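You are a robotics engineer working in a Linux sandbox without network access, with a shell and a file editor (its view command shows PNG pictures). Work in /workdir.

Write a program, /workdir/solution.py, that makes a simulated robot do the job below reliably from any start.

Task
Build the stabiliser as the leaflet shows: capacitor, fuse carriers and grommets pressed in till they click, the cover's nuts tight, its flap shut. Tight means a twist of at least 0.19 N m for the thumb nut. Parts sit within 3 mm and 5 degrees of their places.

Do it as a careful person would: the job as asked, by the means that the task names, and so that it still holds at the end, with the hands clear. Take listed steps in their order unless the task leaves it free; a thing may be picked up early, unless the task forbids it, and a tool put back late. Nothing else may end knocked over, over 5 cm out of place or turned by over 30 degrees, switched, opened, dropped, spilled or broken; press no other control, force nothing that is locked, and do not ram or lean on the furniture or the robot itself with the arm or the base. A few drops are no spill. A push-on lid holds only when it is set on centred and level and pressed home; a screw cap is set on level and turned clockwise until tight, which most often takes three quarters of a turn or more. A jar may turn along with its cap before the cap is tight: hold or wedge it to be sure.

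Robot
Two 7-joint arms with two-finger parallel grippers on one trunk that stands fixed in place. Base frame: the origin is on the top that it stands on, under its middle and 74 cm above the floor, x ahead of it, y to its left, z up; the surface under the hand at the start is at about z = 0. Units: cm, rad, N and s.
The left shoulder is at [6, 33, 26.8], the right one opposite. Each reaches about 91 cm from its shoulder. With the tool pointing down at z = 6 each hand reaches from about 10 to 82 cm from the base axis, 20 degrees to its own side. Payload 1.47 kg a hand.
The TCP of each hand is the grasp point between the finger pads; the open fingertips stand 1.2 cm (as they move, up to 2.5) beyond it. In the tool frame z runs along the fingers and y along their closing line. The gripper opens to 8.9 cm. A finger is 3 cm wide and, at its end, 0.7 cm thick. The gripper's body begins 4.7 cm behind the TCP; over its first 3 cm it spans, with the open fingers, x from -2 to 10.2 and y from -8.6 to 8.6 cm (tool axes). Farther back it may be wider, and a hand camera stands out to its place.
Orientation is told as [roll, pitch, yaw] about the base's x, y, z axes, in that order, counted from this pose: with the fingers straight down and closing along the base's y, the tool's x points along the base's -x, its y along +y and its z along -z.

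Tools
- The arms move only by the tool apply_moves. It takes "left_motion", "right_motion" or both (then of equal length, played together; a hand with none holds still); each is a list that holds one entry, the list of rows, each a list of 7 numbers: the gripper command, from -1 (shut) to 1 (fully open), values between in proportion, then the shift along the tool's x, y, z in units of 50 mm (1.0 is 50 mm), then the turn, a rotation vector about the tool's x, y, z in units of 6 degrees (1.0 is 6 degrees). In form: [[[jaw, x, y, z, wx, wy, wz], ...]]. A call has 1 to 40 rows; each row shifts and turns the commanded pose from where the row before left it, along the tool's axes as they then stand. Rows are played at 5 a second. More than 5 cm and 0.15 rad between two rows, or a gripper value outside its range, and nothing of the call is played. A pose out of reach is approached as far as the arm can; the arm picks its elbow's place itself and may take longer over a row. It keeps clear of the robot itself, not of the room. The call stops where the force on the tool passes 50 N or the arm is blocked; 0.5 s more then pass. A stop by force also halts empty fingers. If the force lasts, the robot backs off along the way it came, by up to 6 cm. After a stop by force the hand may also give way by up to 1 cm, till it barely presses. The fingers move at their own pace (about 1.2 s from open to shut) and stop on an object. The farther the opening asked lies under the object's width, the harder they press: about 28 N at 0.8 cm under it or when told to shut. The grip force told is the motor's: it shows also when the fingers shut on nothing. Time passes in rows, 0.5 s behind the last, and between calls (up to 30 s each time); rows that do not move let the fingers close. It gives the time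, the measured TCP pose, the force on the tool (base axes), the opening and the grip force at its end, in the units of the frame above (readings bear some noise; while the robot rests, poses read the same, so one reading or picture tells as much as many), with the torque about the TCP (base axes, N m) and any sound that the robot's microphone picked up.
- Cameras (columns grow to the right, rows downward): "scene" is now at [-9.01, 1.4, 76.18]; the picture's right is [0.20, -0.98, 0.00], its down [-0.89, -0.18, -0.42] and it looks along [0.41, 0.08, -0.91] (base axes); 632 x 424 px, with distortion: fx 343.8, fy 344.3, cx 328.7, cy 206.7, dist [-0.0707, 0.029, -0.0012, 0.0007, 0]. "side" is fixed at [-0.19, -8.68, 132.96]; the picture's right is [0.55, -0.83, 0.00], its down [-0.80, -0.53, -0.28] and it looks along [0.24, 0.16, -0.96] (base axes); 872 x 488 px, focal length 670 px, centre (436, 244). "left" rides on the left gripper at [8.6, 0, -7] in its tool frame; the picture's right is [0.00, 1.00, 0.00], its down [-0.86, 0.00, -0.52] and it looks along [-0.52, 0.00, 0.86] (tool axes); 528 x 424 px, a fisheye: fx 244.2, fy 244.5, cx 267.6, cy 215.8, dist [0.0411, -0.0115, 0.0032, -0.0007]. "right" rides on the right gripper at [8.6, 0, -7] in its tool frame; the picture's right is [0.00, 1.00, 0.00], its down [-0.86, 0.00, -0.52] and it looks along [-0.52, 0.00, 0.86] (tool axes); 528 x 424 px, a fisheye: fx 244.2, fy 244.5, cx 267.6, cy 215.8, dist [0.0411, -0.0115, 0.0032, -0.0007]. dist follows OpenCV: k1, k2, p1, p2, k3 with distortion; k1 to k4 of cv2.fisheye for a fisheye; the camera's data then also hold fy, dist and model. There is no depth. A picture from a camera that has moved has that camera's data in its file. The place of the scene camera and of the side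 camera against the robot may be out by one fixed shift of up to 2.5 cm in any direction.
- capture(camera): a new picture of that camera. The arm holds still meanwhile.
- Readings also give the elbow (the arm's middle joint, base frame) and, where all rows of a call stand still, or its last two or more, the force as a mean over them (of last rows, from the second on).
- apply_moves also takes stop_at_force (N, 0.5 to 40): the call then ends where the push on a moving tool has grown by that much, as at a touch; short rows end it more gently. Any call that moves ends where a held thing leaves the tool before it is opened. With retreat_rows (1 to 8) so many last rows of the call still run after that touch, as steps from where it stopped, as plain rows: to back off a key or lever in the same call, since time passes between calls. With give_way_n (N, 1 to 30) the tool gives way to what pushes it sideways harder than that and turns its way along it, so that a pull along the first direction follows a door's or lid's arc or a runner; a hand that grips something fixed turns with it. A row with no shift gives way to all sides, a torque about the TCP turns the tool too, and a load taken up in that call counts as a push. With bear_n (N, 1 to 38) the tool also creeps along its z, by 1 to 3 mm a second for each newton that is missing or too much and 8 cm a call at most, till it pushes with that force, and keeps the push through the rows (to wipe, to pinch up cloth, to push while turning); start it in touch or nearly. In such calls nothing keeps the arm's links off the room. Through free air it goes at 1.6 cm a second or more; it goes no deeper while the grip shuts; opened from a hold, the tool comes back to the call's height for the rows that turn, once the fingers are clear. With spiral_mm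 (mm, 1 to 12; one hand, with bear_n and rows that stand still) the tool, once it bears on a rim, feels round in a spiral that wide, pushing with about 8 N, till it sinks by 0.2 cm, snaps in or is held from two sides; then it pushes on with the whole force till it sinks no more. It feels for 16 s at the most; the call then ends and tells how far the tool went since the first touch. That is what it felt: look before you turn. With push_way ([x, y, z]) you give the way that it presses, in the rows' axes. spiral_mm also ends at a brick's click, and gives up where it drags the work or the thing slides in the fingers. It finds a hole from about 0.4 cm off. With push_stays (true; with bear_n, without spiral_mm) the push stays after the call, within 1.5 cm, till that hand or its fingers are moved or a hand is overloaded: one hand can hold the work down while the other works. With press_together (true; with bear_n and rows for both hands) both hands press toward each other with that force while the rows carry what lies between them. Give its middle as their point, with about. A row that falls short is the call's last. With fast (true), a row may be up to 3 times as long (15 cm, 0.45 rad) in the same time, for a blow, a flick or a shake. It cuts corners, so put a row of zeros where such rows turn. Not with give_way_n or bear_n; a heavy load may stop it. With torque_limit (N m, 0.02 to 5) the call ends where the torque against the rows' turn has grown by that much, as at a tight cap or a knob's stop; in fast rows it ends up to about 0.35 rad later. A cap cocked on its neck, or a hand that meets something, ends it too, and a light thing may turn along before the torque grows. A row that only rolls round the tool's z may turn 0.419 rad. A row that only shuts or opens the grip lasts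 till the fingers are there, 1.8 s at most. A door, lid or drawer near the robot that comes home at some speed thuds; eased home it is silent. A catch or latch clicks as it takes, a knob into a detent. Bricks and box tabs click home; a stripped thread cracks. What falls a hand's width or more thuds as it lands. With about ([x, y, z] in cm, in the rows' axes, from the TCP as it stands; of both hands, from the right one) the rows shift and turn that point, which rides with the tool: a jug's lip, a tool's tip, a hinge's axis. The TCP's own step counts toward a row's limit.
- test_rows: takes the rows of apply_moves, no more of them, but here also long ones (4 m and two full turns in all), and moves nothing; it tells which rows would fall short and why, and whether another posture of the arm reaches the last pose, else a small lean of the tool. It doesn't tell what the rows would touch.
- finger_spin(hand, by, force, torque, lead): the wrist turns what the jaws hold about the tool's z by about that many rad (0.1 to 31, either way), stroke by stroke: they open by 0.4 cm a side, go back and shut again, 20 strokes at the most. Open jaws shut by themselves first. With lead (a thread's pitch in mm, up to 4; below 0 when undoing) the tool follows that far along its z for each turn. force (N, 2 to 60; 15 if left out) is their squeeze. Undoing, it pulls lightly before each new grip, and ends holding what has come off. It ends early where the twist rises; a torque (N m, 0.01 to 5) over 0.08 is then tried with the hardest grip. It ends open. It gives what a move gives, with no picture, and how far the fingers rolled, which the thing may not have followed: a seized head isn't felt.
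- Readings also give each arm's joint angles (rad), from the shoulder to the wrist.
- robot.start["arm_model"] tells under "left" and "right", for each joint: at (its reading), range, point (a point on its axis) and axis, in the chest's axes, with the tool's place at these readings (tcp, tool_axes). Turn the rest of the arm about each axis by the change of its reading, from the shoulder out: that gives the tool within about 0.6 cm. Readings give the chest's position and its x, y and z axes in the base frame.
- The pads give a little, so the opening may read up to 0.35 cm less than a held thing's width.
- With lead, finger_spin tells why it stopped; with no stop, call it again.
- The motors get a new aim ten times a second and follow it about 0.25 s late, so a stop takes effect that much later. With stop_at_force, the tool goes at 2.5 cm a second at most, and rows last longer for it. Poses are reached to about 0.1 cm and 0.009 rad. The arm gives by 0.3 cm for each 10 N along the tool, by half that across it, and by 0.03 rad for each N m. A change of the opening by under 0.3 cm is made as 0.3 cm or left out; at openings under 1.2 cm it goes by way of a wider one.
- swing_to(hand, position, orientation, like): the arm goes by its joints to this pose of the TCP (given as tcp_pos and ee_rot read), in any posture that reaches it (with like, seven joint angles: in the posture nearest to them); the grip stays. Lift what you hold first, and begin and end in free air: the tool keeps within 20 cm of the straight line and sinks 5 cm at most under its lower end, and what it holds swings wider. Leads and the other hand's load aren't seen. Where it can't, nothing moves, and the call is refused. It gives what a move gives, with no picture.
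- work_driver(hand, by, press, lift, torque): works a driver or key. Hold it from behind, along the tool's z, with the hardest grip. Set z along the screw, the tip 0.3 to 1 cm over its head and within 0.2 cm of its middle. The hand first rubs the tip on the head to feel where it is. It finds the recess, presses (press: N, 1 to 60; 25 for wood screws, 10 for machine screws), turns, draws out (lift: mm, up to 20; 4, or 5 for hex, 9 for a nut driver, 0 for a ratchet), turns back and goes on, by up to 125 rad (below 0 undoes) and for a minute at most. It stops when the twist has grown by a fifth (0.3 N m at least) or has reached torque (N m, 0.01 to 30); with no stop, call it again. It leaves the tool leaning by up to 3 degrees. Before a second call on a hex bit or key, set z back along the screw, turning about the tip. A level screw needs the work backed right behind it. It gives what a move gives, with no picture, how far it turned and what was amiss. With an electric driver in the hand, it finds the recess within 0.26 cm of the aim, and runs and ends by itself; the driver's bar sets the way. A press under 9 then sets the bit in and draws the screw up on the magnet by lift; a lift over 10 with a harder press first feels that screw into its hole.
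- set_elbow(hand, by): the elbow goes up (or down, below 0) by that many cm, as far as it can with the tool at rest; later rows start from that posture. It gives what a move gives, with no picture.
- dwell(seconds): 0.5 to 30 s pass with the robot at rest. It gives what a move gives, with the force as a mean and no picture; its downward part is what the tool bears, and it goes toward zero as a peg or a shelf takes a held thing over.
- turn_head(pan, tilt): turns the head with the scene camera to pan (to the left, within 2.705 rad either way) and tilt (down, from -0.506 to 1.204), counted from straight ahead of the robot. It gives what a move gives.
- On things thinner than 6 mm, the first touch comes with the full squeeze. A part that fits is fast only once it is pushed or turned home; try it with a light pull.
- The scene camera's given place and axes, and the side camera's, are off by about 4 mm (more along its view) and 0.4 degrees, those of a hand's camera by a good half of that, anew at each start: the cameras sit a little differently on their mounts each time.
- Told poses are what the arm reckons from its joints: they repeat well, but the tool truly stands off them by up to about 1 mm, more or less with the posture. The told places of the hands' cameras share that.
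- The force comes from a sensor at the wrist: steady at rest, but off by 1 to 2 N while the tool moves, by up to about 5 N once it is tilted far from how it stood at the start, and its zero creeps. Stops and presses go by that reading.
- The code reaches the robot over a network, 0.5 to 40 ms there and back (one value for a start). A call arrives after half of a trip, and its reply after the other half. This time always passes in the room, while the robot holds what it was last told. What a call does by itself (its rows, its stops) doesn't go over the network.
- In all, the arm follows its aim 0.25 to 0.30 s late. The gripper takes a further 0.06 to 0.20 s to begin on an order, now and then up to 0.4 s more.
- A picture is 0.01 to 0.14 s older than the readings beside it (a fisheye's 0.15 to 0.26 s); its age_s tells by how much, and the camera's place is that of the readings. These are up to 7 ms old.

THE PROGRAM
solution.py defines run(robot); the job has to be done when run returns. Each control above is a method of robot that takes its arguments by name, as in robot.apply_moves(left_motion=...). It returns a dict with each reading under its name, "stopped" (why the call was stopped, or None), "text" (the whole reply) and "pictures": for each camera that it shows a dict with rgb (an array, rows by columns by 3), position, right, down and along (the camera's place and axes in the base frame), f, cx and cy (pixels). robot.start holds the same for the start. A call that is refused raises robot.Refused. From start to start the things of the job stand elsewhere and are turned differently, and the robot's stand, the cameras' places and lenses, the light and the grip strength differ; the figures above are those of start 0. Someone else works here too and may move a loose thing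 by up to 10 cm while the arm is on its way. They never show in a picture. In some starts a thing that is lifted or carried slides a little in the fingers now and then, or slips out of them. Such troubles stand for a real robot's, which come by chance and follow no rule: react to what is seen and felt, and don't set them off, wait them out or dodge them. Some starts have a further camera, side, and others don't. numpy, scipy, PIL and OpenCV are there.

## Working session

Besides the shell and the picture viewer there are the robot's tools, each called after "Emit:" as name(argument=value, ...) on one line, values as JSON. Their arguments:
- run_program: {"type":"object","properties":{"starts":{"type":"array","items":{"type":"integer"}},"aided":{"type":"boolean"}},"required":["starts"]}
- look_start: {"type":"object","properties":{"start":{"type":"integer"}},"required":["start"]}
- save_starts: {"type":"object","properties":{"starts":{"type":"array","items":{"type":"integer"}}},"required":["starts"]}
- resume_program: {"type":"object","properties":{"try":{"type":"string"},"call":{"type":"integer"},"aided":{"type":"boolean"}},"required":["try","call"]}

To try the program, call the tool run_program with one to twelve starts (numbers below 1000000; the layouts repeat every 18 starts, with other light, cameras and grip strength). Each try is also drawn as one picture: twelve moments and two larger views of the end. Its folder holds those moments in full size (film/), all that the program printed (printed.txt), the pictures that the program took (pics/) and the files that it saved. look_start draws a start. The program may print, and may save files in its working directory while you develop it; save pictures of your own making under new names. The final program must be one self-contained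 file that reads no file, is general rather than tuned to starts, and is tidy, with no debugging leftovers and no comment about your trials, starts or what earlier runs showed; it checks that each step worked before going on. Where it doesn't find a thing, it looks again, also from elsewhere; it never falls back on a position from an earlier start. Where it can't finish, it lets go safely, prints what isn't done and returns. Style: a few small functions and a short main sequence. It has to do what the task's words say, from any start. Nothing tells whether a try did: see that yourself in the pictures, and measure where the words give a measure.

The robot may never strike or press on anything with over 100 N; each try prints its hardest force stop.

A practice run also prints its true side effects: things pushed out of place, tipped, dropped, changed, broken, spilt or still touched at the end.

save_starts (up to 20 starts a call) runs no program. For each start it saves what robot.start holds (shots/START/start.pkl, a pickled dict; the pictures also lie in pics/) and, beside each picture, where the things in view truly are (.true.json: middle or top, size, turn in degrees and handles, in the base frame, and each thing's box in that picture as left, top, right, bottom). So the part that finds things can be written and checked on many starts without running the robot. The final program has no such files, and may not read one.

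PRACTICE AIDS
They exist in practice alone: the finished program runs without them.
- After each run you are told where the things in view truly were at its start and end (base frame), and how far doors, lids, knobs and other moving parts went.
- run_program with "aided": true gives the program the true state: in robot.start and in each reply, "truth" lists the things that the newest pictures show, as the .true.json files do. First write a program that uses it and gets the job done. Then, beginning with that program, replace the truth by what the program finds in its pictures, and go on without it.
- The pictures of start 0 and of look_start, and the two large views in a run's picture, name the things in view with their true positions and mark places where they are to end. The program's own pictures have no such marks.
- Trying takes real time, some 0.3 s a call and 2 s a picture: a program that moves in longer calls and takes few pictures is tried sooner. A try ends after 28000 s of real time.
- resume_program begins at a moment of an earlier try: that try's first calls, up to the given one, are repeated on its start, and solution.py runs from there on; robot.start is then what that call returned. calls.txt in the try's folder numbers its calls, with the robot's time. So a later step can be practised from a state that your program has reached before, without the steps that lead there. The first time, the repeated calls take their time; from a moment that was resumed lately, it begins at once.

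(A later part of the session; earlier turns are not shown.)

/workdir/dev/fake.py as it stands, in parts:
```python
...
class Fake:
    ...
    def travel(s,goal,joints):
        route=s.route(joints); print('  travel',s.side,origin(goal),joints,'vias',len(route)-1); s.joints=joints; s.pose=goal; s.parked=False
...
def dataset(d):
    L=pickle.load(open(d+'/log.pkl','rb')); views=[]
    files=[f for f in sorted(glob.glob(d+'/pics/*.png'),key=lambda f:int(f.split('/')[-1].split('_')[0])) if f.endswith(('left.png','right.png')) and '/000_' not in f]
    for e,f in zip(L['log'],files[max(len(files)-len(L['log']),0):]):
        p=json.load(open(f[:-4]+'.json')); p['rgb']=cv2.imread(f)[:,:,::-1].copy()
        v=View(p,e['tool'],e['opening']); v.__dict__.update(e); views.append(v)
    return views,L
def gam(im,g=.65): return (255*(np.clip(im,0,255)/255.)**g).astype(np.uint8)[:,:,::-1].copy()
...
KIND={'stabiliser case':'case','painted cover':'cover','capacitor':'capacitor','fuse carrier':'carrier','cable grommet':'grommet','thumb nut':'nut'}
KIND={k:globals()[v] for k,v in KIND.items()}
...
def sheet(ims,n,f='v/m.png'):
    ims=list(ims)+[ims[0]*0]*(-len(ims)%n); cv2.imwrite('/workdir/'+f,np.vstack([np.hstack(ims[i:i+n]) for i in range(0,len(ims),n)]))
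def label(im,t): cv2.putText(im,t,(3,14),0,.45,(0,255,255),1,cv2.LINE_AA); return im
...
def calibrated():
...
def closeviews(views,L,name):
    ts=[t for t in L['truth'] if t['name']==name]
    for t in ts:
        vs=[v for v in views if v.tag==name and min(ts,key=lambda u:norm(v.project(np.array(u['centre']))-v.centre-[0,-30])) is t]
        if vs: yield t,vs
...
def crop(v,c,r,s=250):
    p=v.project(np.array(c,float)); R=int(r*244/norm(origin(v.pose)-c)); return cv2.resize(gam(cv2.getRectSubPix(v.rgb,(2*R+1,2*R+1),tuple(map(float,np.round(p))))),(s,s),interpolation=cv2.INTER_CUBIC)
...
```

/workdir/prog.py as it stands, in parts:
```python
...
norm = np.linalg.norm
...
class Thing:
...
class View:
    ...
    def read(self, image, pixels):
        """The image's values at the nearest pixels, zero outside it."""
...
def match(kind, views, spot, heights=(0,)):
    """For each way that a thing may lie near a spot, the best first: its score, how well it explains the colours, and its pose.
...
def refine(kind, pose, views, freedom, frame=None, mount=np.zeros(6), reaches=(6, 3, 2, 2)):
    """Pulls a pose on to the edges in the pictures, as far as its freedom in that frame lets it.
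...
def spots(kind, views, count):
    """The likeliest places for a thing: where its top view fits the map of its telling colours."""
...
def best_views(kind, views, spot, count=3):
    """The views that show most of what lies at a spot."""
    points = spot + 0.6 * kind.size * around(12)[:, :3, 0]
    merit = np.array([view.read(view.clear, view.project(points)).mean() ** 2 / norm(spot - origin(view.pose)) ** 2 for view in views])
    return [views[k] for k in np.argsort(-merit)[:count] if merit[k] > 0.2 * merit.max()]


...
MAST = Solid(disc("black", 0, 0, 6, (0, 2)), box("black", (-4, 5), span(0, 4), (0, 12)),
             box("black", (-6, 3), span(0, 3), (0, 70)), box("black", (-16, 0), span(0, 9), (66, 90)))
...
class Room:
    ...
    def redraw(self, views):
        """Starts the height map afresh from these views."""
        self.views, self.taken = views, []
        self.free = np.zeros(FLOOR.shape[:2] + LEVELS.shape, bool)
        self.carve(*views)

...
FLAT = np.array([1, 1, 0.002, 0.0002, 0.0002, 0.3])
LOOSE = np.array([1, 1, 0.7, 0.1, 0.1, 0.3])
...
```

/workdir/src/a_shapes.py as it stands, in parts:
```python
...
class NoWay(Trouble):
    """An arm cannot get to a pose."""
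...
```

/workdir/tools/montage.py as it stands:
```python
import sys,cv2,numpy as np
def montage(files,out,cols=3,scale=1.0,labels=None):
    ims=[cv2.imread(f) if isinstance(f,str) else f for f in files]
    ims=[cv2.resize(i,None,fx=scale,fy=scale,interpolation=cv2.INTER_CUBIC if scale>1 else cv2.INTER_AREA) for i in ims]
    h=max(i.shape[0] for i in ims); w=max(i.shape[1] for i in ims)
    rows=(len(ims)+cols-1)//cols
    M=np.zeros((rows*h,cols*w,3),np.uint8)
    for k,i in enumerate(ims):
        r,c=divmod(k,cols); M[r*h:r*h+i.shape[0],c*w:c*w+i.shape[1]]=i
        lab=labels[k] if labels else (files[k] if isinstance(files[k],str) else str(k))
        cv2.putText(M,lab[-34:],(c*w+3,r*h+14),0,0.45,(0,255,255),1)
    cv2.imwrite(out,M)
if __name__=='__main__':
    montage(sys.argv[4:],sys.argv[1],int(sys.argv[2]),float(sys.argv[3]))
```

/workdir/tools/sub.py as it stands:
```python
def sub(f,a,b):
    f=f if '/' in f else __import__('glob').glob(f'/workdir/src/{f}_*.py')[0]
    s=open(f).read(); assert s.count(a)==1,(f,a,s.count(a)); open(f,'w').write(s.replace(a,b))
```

```bash
cd /workdir && grep -hE -B1 "OFFER" runs/014_start4/log.txt runs/015*/log.txt runs/020_start[1239]/log.txt | grep -E "snap" | cut -c1-110; python - <<'E'
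import json,glob
print(open(glob.glob('/workdir/runs/020_start2/calls.txt')[0]).read()[:1500])
E
```

```text
#106 apply r t=201.7 p=[38.33, 7.38, 5.93] F=[1.6, 2.0, 0.2] w=2.74  {'stop_at_force': 22} STOP stopped in row
#141 apply l t=277.2 p=[28.44, 5.29, 6.26] F=[0.2, 0.4, 0.7] w=4.61  {'stop_at_force': 22} STOP stopped in row
#181 apply l t=358.6 p=[24.4, 5.05, 6.28] F=[0.6, 0.9, 1.1] w=4.61  {'stop_at_force': 22} STOP stopped in row 
#249 apply l t=486.7 p=[34.0, 0.82, 6.48] F=[0.1, 2.3, -0.3] w=1.3  {'stop_at_force': 22} STOP stopped in row 
#272 apply l t=533.1 p=[38.62, 0.93, 6.46] F=[0.7, 1.3, -0.5] w=1.33  {'stop_at_force': 22} STOP stopped in ro
#47 apply r t=93.5 p=[28.38, 18.66, 5.83] F=[1.3, 3.7, -1.9] w=2.75  {'stop_at_force': 26} STOP stopped in row
#124 apply l t=243.5 p=[22.97, 8.66, 6.21] F=[0.9, 1.1, 1.6] w=4.6  {'stop_at_force': 26} STOP stopped in row 
#141 apply l t=278.7 p=[20.77, 5.39, 6.28] F=[0.9, 1.2, 1.8] w=4.6  {'stop_at_force': 26} STOP stopped in row 
#267 apply l t=516.2 p=[29.92, 10.36, 6.44] F=[-4.5, -3.3, -0.6] w=1.28  {'stop_at_force': 26} STOP stopped in
#287 apply l t=552.1 p=[32.4, 14.13, 6.83] F=[-0.7, 2.4, 2.5] w=1.28  {'stop_at_force': 26} STOP stopped in ro
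#58 apply r t=106.1 p=[17.34, -2.59, 5.88] F=[-2.0, 3.6, -2.4] w=2.75  {'stop_at_force': 26} STOP stopped in r
#78 apply r t=146.6 p=[26.64, -7.46, 6.31] F=[-0.4, 0.8, 1.1] w=4.6  {'stop_at_force': 26} STOP stopped in row
#115 apply l t=221.8 p=[29.58, -9.67, 5.89] F=[-0.8, 0.0, 1.0] w=4.6  {'stop_at_force': 26} STOP stopped in ro
#133 apply l t=255.1 p=[25.13, -0.46, 6.56] F=[-2.4, 1.7, 2.4] w=1.32  {'stop_at_force': 26} STOP stopped in r
#63 apply r t=103.5 p=[22.41, 6.6, 5.08] F=[-2.9, -5.5, 23.9] w=2.77  {'stop_at_force': 26}  ['heard: snap']
#102 apply r t=185.3 p=[20.94, 16.91, 6.35] F=[-0.6, -1.4, 1.5] w=4.59  {'stop_at_force': 26} STOP stopped in 
#58 apply r t=107.7 p=[22.47, -6.08, 5.56] F=[-1.4, -1.5, 0.8] w=2.75  {'stop_at_force': 26} STOP stopped in r
#124 apply r t=232.0 p=[25.86, 3.31, 6.39] F=[-1.6, -1.4, 1.4] w=4.6  {'stop_at_force': 26} STOP stopped in ro
1 1.6 s turn_head
2 1.6 s capture
3 3.0 s apply_moves
4 4.0 s apply_moves
5 6.1 s swing_to
6 7.4 s swing_to
7 7.4 s capture
8 13.1 s swing_to
9 13.1 s capture
10 14.6 s swing_to
11 14.6 s capture
12 20.9 s swing_to
13 21.0 s capture
14 23.7 s swing_to
15 23.7 s capture
16 26.4 s swing_to
17 27.9 s swing_to
18 27.9 s capture
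19 30.2 s swing_to
20 30.2 s capture
21 32.3 s swing_to
22 35.0 s swing_to
23 36.9 s swing_to
24 37.8 s swing_to
25 37.9 s capture
26 41.9 s swing_to
27 41.9 s capture
28 48.9 s swing_to
29 48.9 s capture
30 52.5 s swing_to
31 54.7 s swing_to
32 54.7 s capture
33 58.0 s swing_to
34 58.0 s capture
35 61.4 s swing_to
36 61.4 s capture
37 67.0 s swing_to
38 68.8 s swing_to
39 68.8 s capture
40 72.2 s swing_to
41 72.2 s capture
42 75.6 s swing_to
43 75.6 s capture
44 79.1 s swing_to
45 79.1 s capture
46 83.1 s swing_to
47 83.1 s capture
48 85.9 s swing_to
49 85.9 s capture
50 87.6 s apply_moves
51 90.3 s apply_moves
52 91.9 s apply_moves
53 93.8 s apply_moves
54 96.3 s swing_to
55 96.3 s capture
56 97.3 s apply_moves
57 100.3 s apply_moves
58 106.1 s apply_moves
59 108.1 s apply_moves
60 110.3 s apply_moves
61 113.1 s swing_to
62 113.1 s capture
63 116.8 s swing_to
64 119.5 s swing_to
65 119.5 s capture
66 123.4 s swing_to
67 123.4 s capture
68 125.1 s apply_moves
69 127.8 s apply_moves
70 129.6 s apply_moves
71 131.5 s apply_moves
72 134.3 s swing_to
73 136.7 s swing_to
74 136.7 s capture
75 137.7 s apply_moves
76 140.7 s apply_moves
77 146.6 s apply_moves
78
```

```bash
cd /workdir && sed -n '/STEP press_in fuse carrier call 60/,/met something/p' runs/020_start9/log.txt | cut -c1-230; echo ......; sed -n '/STEP press_in fuse carrier call 126/,/has moved/p' runs/020_start9/log.txt | cut -c1-230 | grep -v "swing"
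```

```text
== STEP press_in fuse carrier call 60 cpu 11
  match [0.3s] fuse carrier n=3 c=[36.99  3.33  0.97] up=[-1.  0.  0.] q=0.62 s=[293, 238, 235, 183]
#61 swing r t=113.5 p=[36.53, 2.42, 11.46] F=[-0.2, -0.5, 0.0] w=3.72 dq=0.03 q=[ 0.89  0.15 -0.03  2.21  0.01  0.79 -0.2 ]   
#62 capture right (166s)
  match [0.1s] fuse carrier n=1 c=[36.85  3.33  0.97] up=[-1.  0.  0.] q=0.74 s=[99, 79, 76, 72]
  match [0.1s] fuse carrier n=1 c=[34.78  8.43  1.74] up=[-0.  0. -1.] q=0.69 s=[89, 69, 60, 47]
  match [0.1s] fuse carrier n=1 c=[58.5   1.85  0.97] up=[-1.  0.  0.] q=0.25 s=[44, 40, 29, 8]
#63 swing r t=117.5 p=[37.92, 3.41, 11.42] F=[-0.4, -0.2, 0.2] w=3.72 dq=0.10 q=[ 0.75  0.2   0.1   2.15 -0.02  0.8  -2.27]   
#64 capture right (171s)
  match [0.2s] fuse carrier n=2 c=[36.85  3.37  0.97] up=[-1.  0.  0.] q=0.72 s=[216, 161, 139, 99]
  match [0.5s] fuse carrier n=2 c=[36.79  3.33  1.  ] up=[-1.   -0.    0.01] q=0.72 s=[214, 159, 136, 97] raised
  refine [0.0s] fuse carrier c=[36.88  3.3   0.97] yaw=46.6 up=[-1. -0. -0.] share=0.74 moved=[ 0.03 -0.07 -0.  ] [ 0.  -0.   1.3] truth [36.8, 3.4, 1.0] yaw -170.0 tilt 90
  choose [2.1s] 6.2 right w4.6 lean90 cam-1.0 [35.77 -2.77  0.97]; 6.2 right w4.6 lean110 cam0.9 [35.77 -2.77  0.97]; 6.5 right w4.6 lean110 cam-0.9 [35.77 -2.77  0.97]; 6.8 right w4.6 lean90 cam1.0 [35.77 -2.77  0.97]
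#65 swing r t=125.3 p=[36.38, 3.54, 9.59] F=[-0.4, -0.5, 0.3] w=3.72 dq=0.02 q=[ 0.9   0.21 -0.02  2.2   0.    0.74  1.35]   
#66 capture right (182s)
  refine [0.0s] fuse carrier c=[36.86  3.3   0.97] yaw=29.9 up=[-1. -0. -0.] share=0.69 moved=[-0.01  0.    0.  ] [ 0. -0. -0.] truth [36.8, 3.4, 1.0] yaw -170.0 tilt 90
#67 apply r t=126.9 p=[36.31, 3.55, 7.58] F=[-0.5, -0.3, 0.1] w=5.63    
#68 apply r t=129.3 p=[36.51, 3.9, 4.22] F=[-0.4, -0.4, -0.1] w=5.63  {'stop_at_force': 8} STOP stopped in row 9 (right hand): the force on the tool changed by as muc 
  TROUBLE Trouble the fingers met something < ['pick', 'fetch', 'press_in']
......
== STEP press_in fuse carrier call 126 cpu 28
  match [0.3s] fuse carrier n=3 c=[37.07  3.46  0.97] up=[-1.  0.  0.] q=0.64 s=[273, 235, 231, 171]
  match [0.3s] fuse carrier n=3 c=[ 38.13 -42.57   0.97] up=[-1.  0.  0.] q=0.19 s=[93, 84, 79, -14]
#130 capture right (312s)
  match [0.1s] fuse carrier n=1 c=[ 49.37 -45.59   1.74] up=[0. 0. 1.] q=0.30 s=[60, 46, 40, 32]
  match [0.1s] fuse carrier n=1 c=[ 46.66 -45.91   1.74] up=[0. 0. 1.] q=0.39 s=[53, 44, 28, 23]
  match [0.1s] fuse carrier n=1 c=[ 39.31 -45.41   1.74] up=[0. 0. 1.] q=0.34 s=[53, 47, 35, 25]
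#132 capture right (316s)
  match [0.2s] fuse carrier n=2 c=[ 38.62 -44.96   0.97] up=[-1.  0.  0.] q=0.22 s=[72, 59, 54, 16]
  match [0.5s] fuse carrier n=2 c=[ 40.17 -46.45   2.06] up=[-0.07  0.12  0.99] q=0.21 s=[67, 67, 59, 21] raised
  match [0.1s] fuse carrier n=1 c=[54.12 40.16  1.74] up=[0. 0. 1.] q=0.46 s=[65, 55, 48, 29]
  TROUBLE NoWay the arm finds no free way < ['travel', 'travel', 'first_of']
  TROUBLE NoWay the arm finds no free way < ['travel', 'travel', 'first_of']
  TROUBLE NoWay the arm finds no free way < ['travel', 'travel', 'first_of']
#137 capture left (332s)
  match [0.1s] fuse carrier n=1 c=[55.52 45.11  1.74] up=[0. 0. 1.] q=0.19 s=[38, 28, 24, 21]
  match [0.1s] fuse carrier n=1 c=[62.8  24.14  1.74] up=[0. 0. 1.] q=0.26 s=[35, 24, 22, 13]
  match [0.1s] fuse carrier n=1 c=[64.93 22.96  1.73] up=[0. 0. 1.] q=0.18 s=[35, 33, 23, 11]
#142 capture left (338s)
  match [0.2s] fuse carrier n=2 c=[55.09 45.31  1.74] up=[0. 0. 1.] q=0.17 s=[85, 66, 60, 39]
  match [0.4s] fuse carrier n=2 c=[55.38 44.97  4.23] up=[-0.2  -0.08  0.98] q=0.22 s=[110, 93, 90, 52] raised
  match [0.3s] fuse carrier n=3 c=[57.29 -2.41  1.74] up=[0. 0. 1.] q=0.20 s=[121, 99, 73, 17]
#147 capture left (346s)
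  match [0.1s] fuse carrier n=1 c=[34.43  7.78  1.73] up=[-0.  0. -1.] q=0.66 s=[94, 79, 76, 61]
  match [0.1s] fuse carrier n=1 c=[ 57.04 -10.82   1.74] up=[0. 0. 1.] q=0.39 s=[54, 47, 38, 22]
  match [0.1s] fuse carrier n=1 c=[57.45 -1.36  1.74] up=[0. 0. 1.] q=0.29 s=[59, 44, 40, 28]
#150 capture left (353s)
  match [0.2s] fuse carrier n=2 c=[57.5  -2.19  1.74] up=[0. 0. 1.] q=0.27 s=[114, 94, 80, 46]
  match [0.5s] fuse carrier n=2 c=[56.67 -0.9   5.36] up=[0.31 0.02 0.95] q=0.44 s=[186, 146, 146, 84] raised
  refine [0.0s] fuse carrier c=[56.33 -0.56  5.81] yaw=-2.3 up=[0.21 0.28 0.94] share=0.29 moved=[-0.33  0.34  0.45] [15.1  4.8  7.5] truth [34.4, 7.7, 1.8] yaw 16.0 tilt 180
  choose [0.5s] 2.5 left w4.6 lean35 cam-0.6 ; 2.6 right w4.6 lean35 cam-0.6 ; 2.6 left w4.6 lean20 cam-0.3 ; 2.9 left w4.6 lean35 cam0.6 
#155 capture left (359s)
  TROUBLE Trouble the fuse carrier has moved < ['pick', 'fetch', 'press_in']
```

```bash
cd /workdir && cat > /tmp/lay.py <<'E'
from fake import *
ims=[]
for n in range(18):
    im=cv2.imread(glob.glob(f'/workdir/shots/{n}/pics/*scene.png')[0])[40:340,130:560]
    ims.append(label(gam(im[:,:,::-1],.75),str(n)))
sheet(ims[:9],3,'v/m.png'); sheet(ims[9:],3,'v/m2.png')
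E
tools/py /tmp/lay.py
```

```text
(no output)
```

View /workdir/v/m.png

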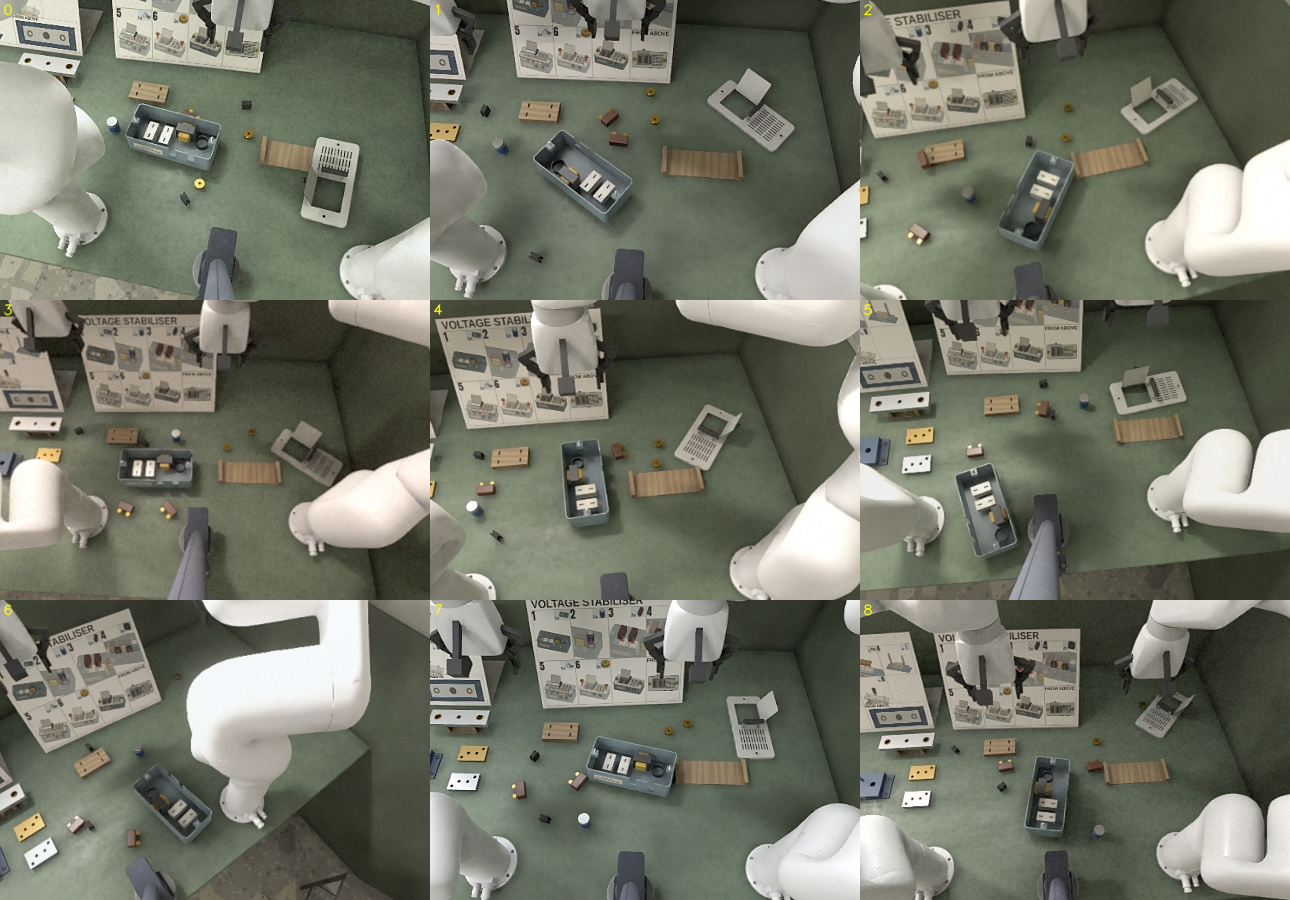

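View /workdir/v/m2.png

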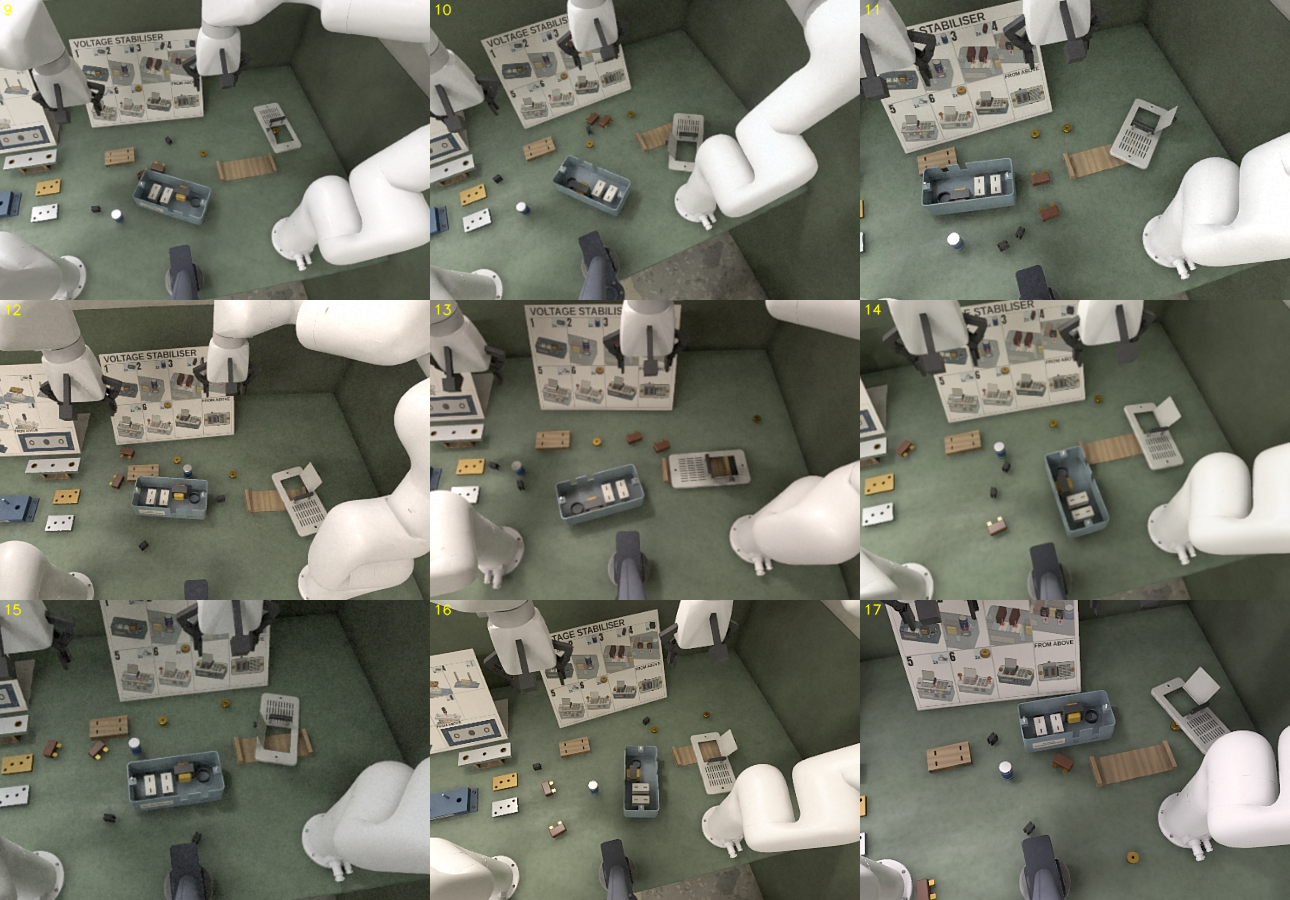

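```bash
cd /workdir
PYTHONPATH=tools python - <<'E'
from sub import sub
sub('a','''class NoWay(Trouble):
    """An arm cannot get to a pose."""
''','''class NoWay(Trouble):
    """An arm cannot get to a pose."""


class Stuck(Exception):
    """The job cannot be finished."""
''')
# room: whims and sounds
sub('e','''        self.fixtures, self.unit = [MAST], None
        self.redraw([])
''','''        self.fixtures, self.unit, self.heard = [MAST], None, ""
        self.setbacks, self.random = 0, np.random.default_rng(0)
        self.redraw([])

    def whim(self):
        """A random cost that grows with the setbacks, so that a choice that failed is not simply repeated."""
        return self.random.random() * min(self.setbacks, 3) / 3
''')
sub('f','''        self.reply = reply
''','''        self.reply = reply
        self.room.heard += " ".join(line for line in reply["text"].splitlines() if "heard" in line)
''')
sub('f',"ends, random = np.array([self.joints, end]), np.random.default_rng(0)","ends, random = np.array([self.joints, end]), self.room.random")
sub('f','''        if not self.parked:
            self.travel(None, self.home)
''','''        if not self.parked:
            with contextlib.suppress(NoWay):
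                self.travel(None, self.home)
''')
sub('g','''    for plan in sorted((plan for plan in plans if np.isfinite(plan[0])), key=lambda plan: plan[0])[:10]:
        try:
            plan[1].travel(*plan[2:4])
            return plan
        except NoWay:
            continue
''','''    plans = [plan for plan in plans if np.isfinite(plan[0])]
    costs = np.array([plan[0] + 2 * plan[1].room.whim() for plan in plans])
    for _ in plans[:10]:
        plan = plans[costs.argmin()]
        with contextlib.suppress(NoWay):
            plan[1].travel(*plan[2:4])
            return plan
        costs += [np.inf if other is plan else 0.5 * (other[1] is plan[1]) for other in plans]
''')
E
cat > /tmp/rank.py <<'E'
from fake import *
import time
out=[]
def sets():
    for d,views,L in calibrated(): yield d,[v for v in views if v.tag=='survey'],L['truth']
for d,sv,truth in sets():
    line=d[4:]
    for name,kind in KIND.items():
        if kind is case: continue
        ts=[np.array(t['centre']) for t in truth if t['name']==name]; row=[]
        for k,sp in enumerate(spots(kind,sv,12)):
            _,q,pose=match(kind,best_views(kind,sv,sp),sp)[0]; c=Thing(kind,pose).centre
            hit=any(norm((t-c)[:2])<(4 if kind is cover else 1.3) for t in ts); row.append((k,q,hit,c))
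        out.append((d,name,row,ts))
        line+=f" | {name.split()[-1][:4]} "+' '.join(f"{k}:{q:.2f}" for k,q,h,c in row if h)+f" F{max([q for k,q,h,c in row if not h],default=0):.2f}"
    print(line,flush=True)
pickle.dump(out,open('/tmp/rank.pkl','wb'))
E
time tools/py /tmp/rank.py
```

```text
start21 | cove 0:0.55 F0.42 | capa 0:0.63 F0.27 | carr 0:0.57 1:0.53 F0.41 | grom 0:0.51 1:0.44 F0.35 | nut 0:0.57 1:0.44 F0.04
start23 | cove 0:0.60 F0.38 | capa 0:0.61 F0.27 | carr 0:0.62 1:0.57 F0.35 | grom 0:0.67 1:0.54 F0.35 | nut 0:0.46 F0.15
start18 | cove 0:0.59 F0.38 | capa 0:0.70 F0.25 | carr 0:0.63 1:0.37 F0.43 | grom 0:0.54 1:0.55 F0.31 | nut 0:0.56 1:0.23 F0.22
start20 | cove 0:0.67 F0.39 | capa 0:0.73 F0.29 | carr 0:0.68 1:0.73 F0.27 | grom 0:0.58 1:0.60 F0.36 | nut 0:0.57 1:0.39 F0.31
start24 | cove 0:0.50 F0.42 | capa 0:0.64 F0.20 | carr 0:0.69 1:0.68 F0.38 | grom 0:0.56 1:0.63 F0.33 | nut 0:0.36 1:0.44 F0.51
start26 | cove 0:0.70 F0.39 | capa 0:0.71 F0.22 | carr 0:0.67 1:0.74 F0.46 | grom 0:0.60 1:0.63 F0.35 | nut 0:0.52 1:0.43 F0.21
start27 | cove 0:0.60 F0.39 | capa 0:0.71 F0.23 | carr 0:0.65 F0.30 | grom 0:0.54 1:0.44 F0.34 | nut 0:0.52 1:0.39 F0.05
start28 | cove 0:0.54 F0.39 | capa 0:0.77 F0.24 | carr 0:0.69 1:0.66 F0.26 | grom 0:0.67 1:0.68 F0.34 | nut 0:0.59 1:0.49 F0.29
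start30 | cove 0:0.58 F0.39 | capa 0:0.64 F0.25 | carr 0:0.67 1:0.66 F0.35 | grom 0:0.53 1:0.55 F0.50 | nut 0:0.58 1:0.37 F-0.07
start31 | cove 0:0.49 F0.35 | capa 0:0.73 F0.25 | carr 0:0.57 1:0.55 F0.33 | grom 0:0.53 1:0.59 F0.33 | nut 0:0.49 1:0.59 F0.20
start32 | cove 0:0.61 F0.36 | capa 0:0.62 F0.24 | carr 0:0.60 1:0.59 F0.26 | grom 0:0.58 1:0.52 F0.33 | nut 0:0.55 1:0.27 F0.18
start33 | cove 0:0.68 F0.30 | capa 0:0.68 F0.27 | carr 0:0.71 1:0.65 F0.33 | grom 0:0.53 1:0.56 F0.36 | nut 0:0.56 1:0.46 F0.23
start35 | cove 0:0.55 F0.33 | capa 0:0.73 F0.26 | carr 0:0.65 1:0.55 F0.41 | grom 0:0.59 1:0.58 F0.32 | nut 0:0.41 1:0.34 F-0.00
real	2m49.250s
user	2m48.716s
sys	0m0.409s
```

```bash
cd /workdir && grep -n "whim\|Stuck\|heard" src/*.py | head -20; cat > /tmp/up.py <<'E'
from fake import *
views,L=dataset('/workdir/runs/013_start27'); sv=[v for v in views if v.tag=='survey']
print([ (t['centre'],t['yaw'],t['tilt']) for t in L['truth'] if t['name']=='fuse carrier'])
c=np.array([34.4,7.7,1.8])
print(spots(carrier,sv,12))
print([(round(s),round(q,2),Thing(carrier,p).centre,p[2,:3]) for s,q,p in match(carrier,best_views(carrier,sv,c),c)])
sheet([crop(v,c,7,250) for v in sv],5)
E
tools/py /tmp/up.py
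```

```text
src/a_shapes.py:28:class Stuck(Exception):
src/e_room.py:30:        self.fixtures, self.unit, self.heard = [MAST], None, ""
src/e_room.py:34:    def whim(self):
src/f_arm.py:39:        self.room.heard += " ".join(line for line in reply["text"].splitlines() if "heard" in line)
src/g_look.py:31:    costs = np.array([plan[0] + 2 * plan[1].room.whim() for plan in plans])
src/i_job.py:93:    heard = ""
src/i_job.py:96:        heard += arm.reply["text"]
src/i_job.py:100:    if "click" not in heard:
[([34.8, 8.5, 1.8], 18.0, 180), ([36.8, 3.4, 1.0], -170.0, 90)]
[[ 36.5    4.     1.74]
 [ 60.    25.5    1.74]
 [ 59.    24.     1.74]
 [ 54.5   40.5    1.74]
 [ 57.   -13.     1.74]
 [ 58.    10.5    1.74]
 [ 58.     7.     1.74]
 [ 57.5    3.     1.74]
 [ 57.    -7.5    1.74]
 [ 71.    23.5    1.74]
 [ 69.5   25.     1.74]
 [ 48.   -46.     1.74]]
[(117, np.float64(0.27), array([35.92,  7.1 ,  1.73]), array([-0.,  0., -1.])), (95, np.float64(0.21), array([35.69,  6.41,  1.73]), array([0., 0., 1.])), (76, np.float64(0.16), array([35.13,  6.83,  0.97]), array([-1.,  0.,  0.])), (56, np.float64(0.14), array([34.8 ,  8.64,  2.27]), array([0., 1., 0.]))]
```

View /workdir/v/m.png

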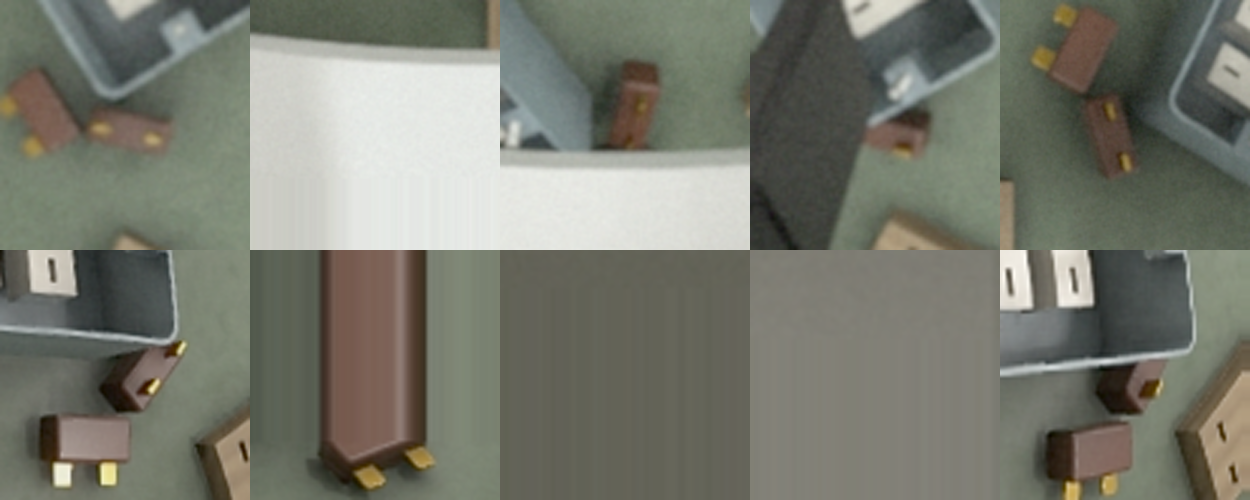

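```bash
cd /workdir && cat > /tmp/ex.py <<'E'
from fake import *
import prog
rows=[]
for d,views,L in calibrated():
    line=d[4:]
    for name,kind in KIND.items():
        if kind is case: continue
        for t,vs in closeviews(views,L,name):
            sp=np.array(t['centre'])+[.3,-.3,0]; vs=vs[:2]
            flat,raised=match(kind,vs,sp),match(kind,vs,sp,(.5,1.5,2.5))
            pf,sf,_=refine(kind,flat[0][2],vs,FLAT); pr,sr,_=refine(kind,raised[0][2],vs,LOOSE)
            ef,er=[norm(Thing(kind,p).centre-t['centre']) for p in(pf,pr)]
            rows.append((d,name,len(vs),t['tilt'],flat[0][1],raised[0][1],raised[0][0]/flat[0][0],sf,sr,ef,er))
pickle.dump(rows,open('/tmp/ex.pkl','wb'))
for name in KIND:
    R=[r for r in rows if r[1]==name]
    if not R: continue
    a=np.array([r[4:] for r in R]); print(name,len(R),'qflat min/med',a[:,0].min().round(2),np.median(a[:,0]).round(2),'best share sorted',np.sort(a[:,3:5].max(1))[:6],'ds',np.sort(a[:,4]-a[:,3])[-6:],'ratio',np.sort(a[:,2])[-4:])
    if name!='painted cover':
        for r in R:
            if r[9]>.3 or r[8]-r[7]>.1 or max(r[7],r[8])<.45: print('    ',r[0],r[2],r[3],np.array(r[4:]))
E
time tools/py /tmp/ex.py
```

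```text
painted cover 13 qflat min/med 0.56 0.6 best share sorted [0.51 0.62 0.63 0.8  0.81 0.82] ds [0.15 0.43 0.49 0.53 0.56 0.62] ratio [1.09 1.09 1.12 1.13]
capacitor 13 qflat min/med 0.68 0.75 best share sorted [0.49 0.51 0.6  0.6  0.64 0.78] ds [0.04 0.05 0.05 0.05 0.08 0.14] ratio [1.01 1.03 1.03 1.03]
     012_start23 2 0 [0.7  0.68 1.03 0.56 0.6  0.33 0.36]
     013_start28 2 0 [0.77 0.77 1.   0.75 0.89 0.07 0.28]
fuse carrier 25 qflat min/med 0.47 0.72 best share sorted [0.39 0.46 0.56 0.59 0.6  0.6 ] ds [0.1  0.1  0.12 0.12 0.27 0.27] ratio [1.02 1.03 1.08 1.09]
     012_start21 2 90 [0.73 0.67 0.96 0.55 0.67 0.06 0.17]
     012_start23 2 90 [0.65 0.69 1.08 0.36 0.46 0.12 0.52]
     013_start18 2 90 [0.73 0.67 0.95 0.54 0.81 0.04 0.49]
     013_start20 2 5 [0.52 0.57 1.09 0.46 0.73 0.69 0.09]
     013_start20 2 90 [0.75 0.68 0.95 0.62 0.72 0.07 0.16]
     013_start24 2 90 [0.57 0.57 0.98 0.37 0.39 0.08 0.62]
     013_start31 2 90 [0.7  0.68 0.98 0.55 0.66 0.08 0.24]
cable grommet 24 qflat min/med 0.6 0.68 best share sorted [0.4  0.46 0.61 0.63 0.65 0.69] ds [0.12 0.12 0.13 0.14 0.21 0.23] ratio [1.01 1.02 1.03 1.16]
     012_start21 2 0 [0.72 0.64 1.   0.66 0.79 0.05 0.18]
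     012_start23 2 0 [0.6  0.54 1.16 0.4  0.33 0.19 0.34]
     012_start23 2 0 [0.7  0.65 1.   0.7  0.81 0.16 0.32]
     013_start20 2 0 [0.68 0.67 0.99 0.73 0.84 0.11 0.13]
     013_start24 2 0 [0.68 0.66 1.   0.6  0.81 0.36 0.53]
     013_start26 2 0 [0.71 0.69 0.98 0.78 0.92 0.08 0.18]
     013_start28 2 0 [0.63 0.64 0.99 0.52 0.65 0.13 0.44]
     013_start30 2 0 [0.63 0.64 1.   0.54 0.77 0.17 0.36]
thumb nut 26 qflat min/med -0.33 0.6 best share sorted [0.33 0.34 0.4  0.4  0.5  0.57] ds [0.12 0.13 0.17 0.17 0.19 0.22] ratio [1.03 1.04 1.09 1.11]
     012_start23 2 0 [-0.33  0.   -0.    0.34  0.    0.83  4.61]
     013_start24 2 0 [0.55 0.54 1.   0.39 0.4  0.2  0.19]
     013_start24 2 0 [0.54 0.52 0.97 0.4  0.39 0.2  0.19]
     013_start26 2 0 [0.63 0.65 1.02 0.52 0.71 0.18 0.28]
     013_start27 2 0 [0.66 0.67 1.02 0.55 0.68 0.05 0.25]
     013_start30 2 0 [0.35 0.36 1.03 0.54 0.66 0.21 0.28]
     013_start31 2 0 [0.63 0.64 1.   0.63 0.85 0.14 0.24]
     013_start32 2 0 [0.61 0.62 1.04 0.64 0.81 0.08 0.26]
     013_start33 2 0 [0.63 0.62 1.   0.62 0.79 0.21 0.39]
     013_start35 2 0 [0.4  0.4  1.02 0.31 0.33 0.57 0.61]
real	1m4.166s
user	1m3.720s
sys	0m0.368s
```

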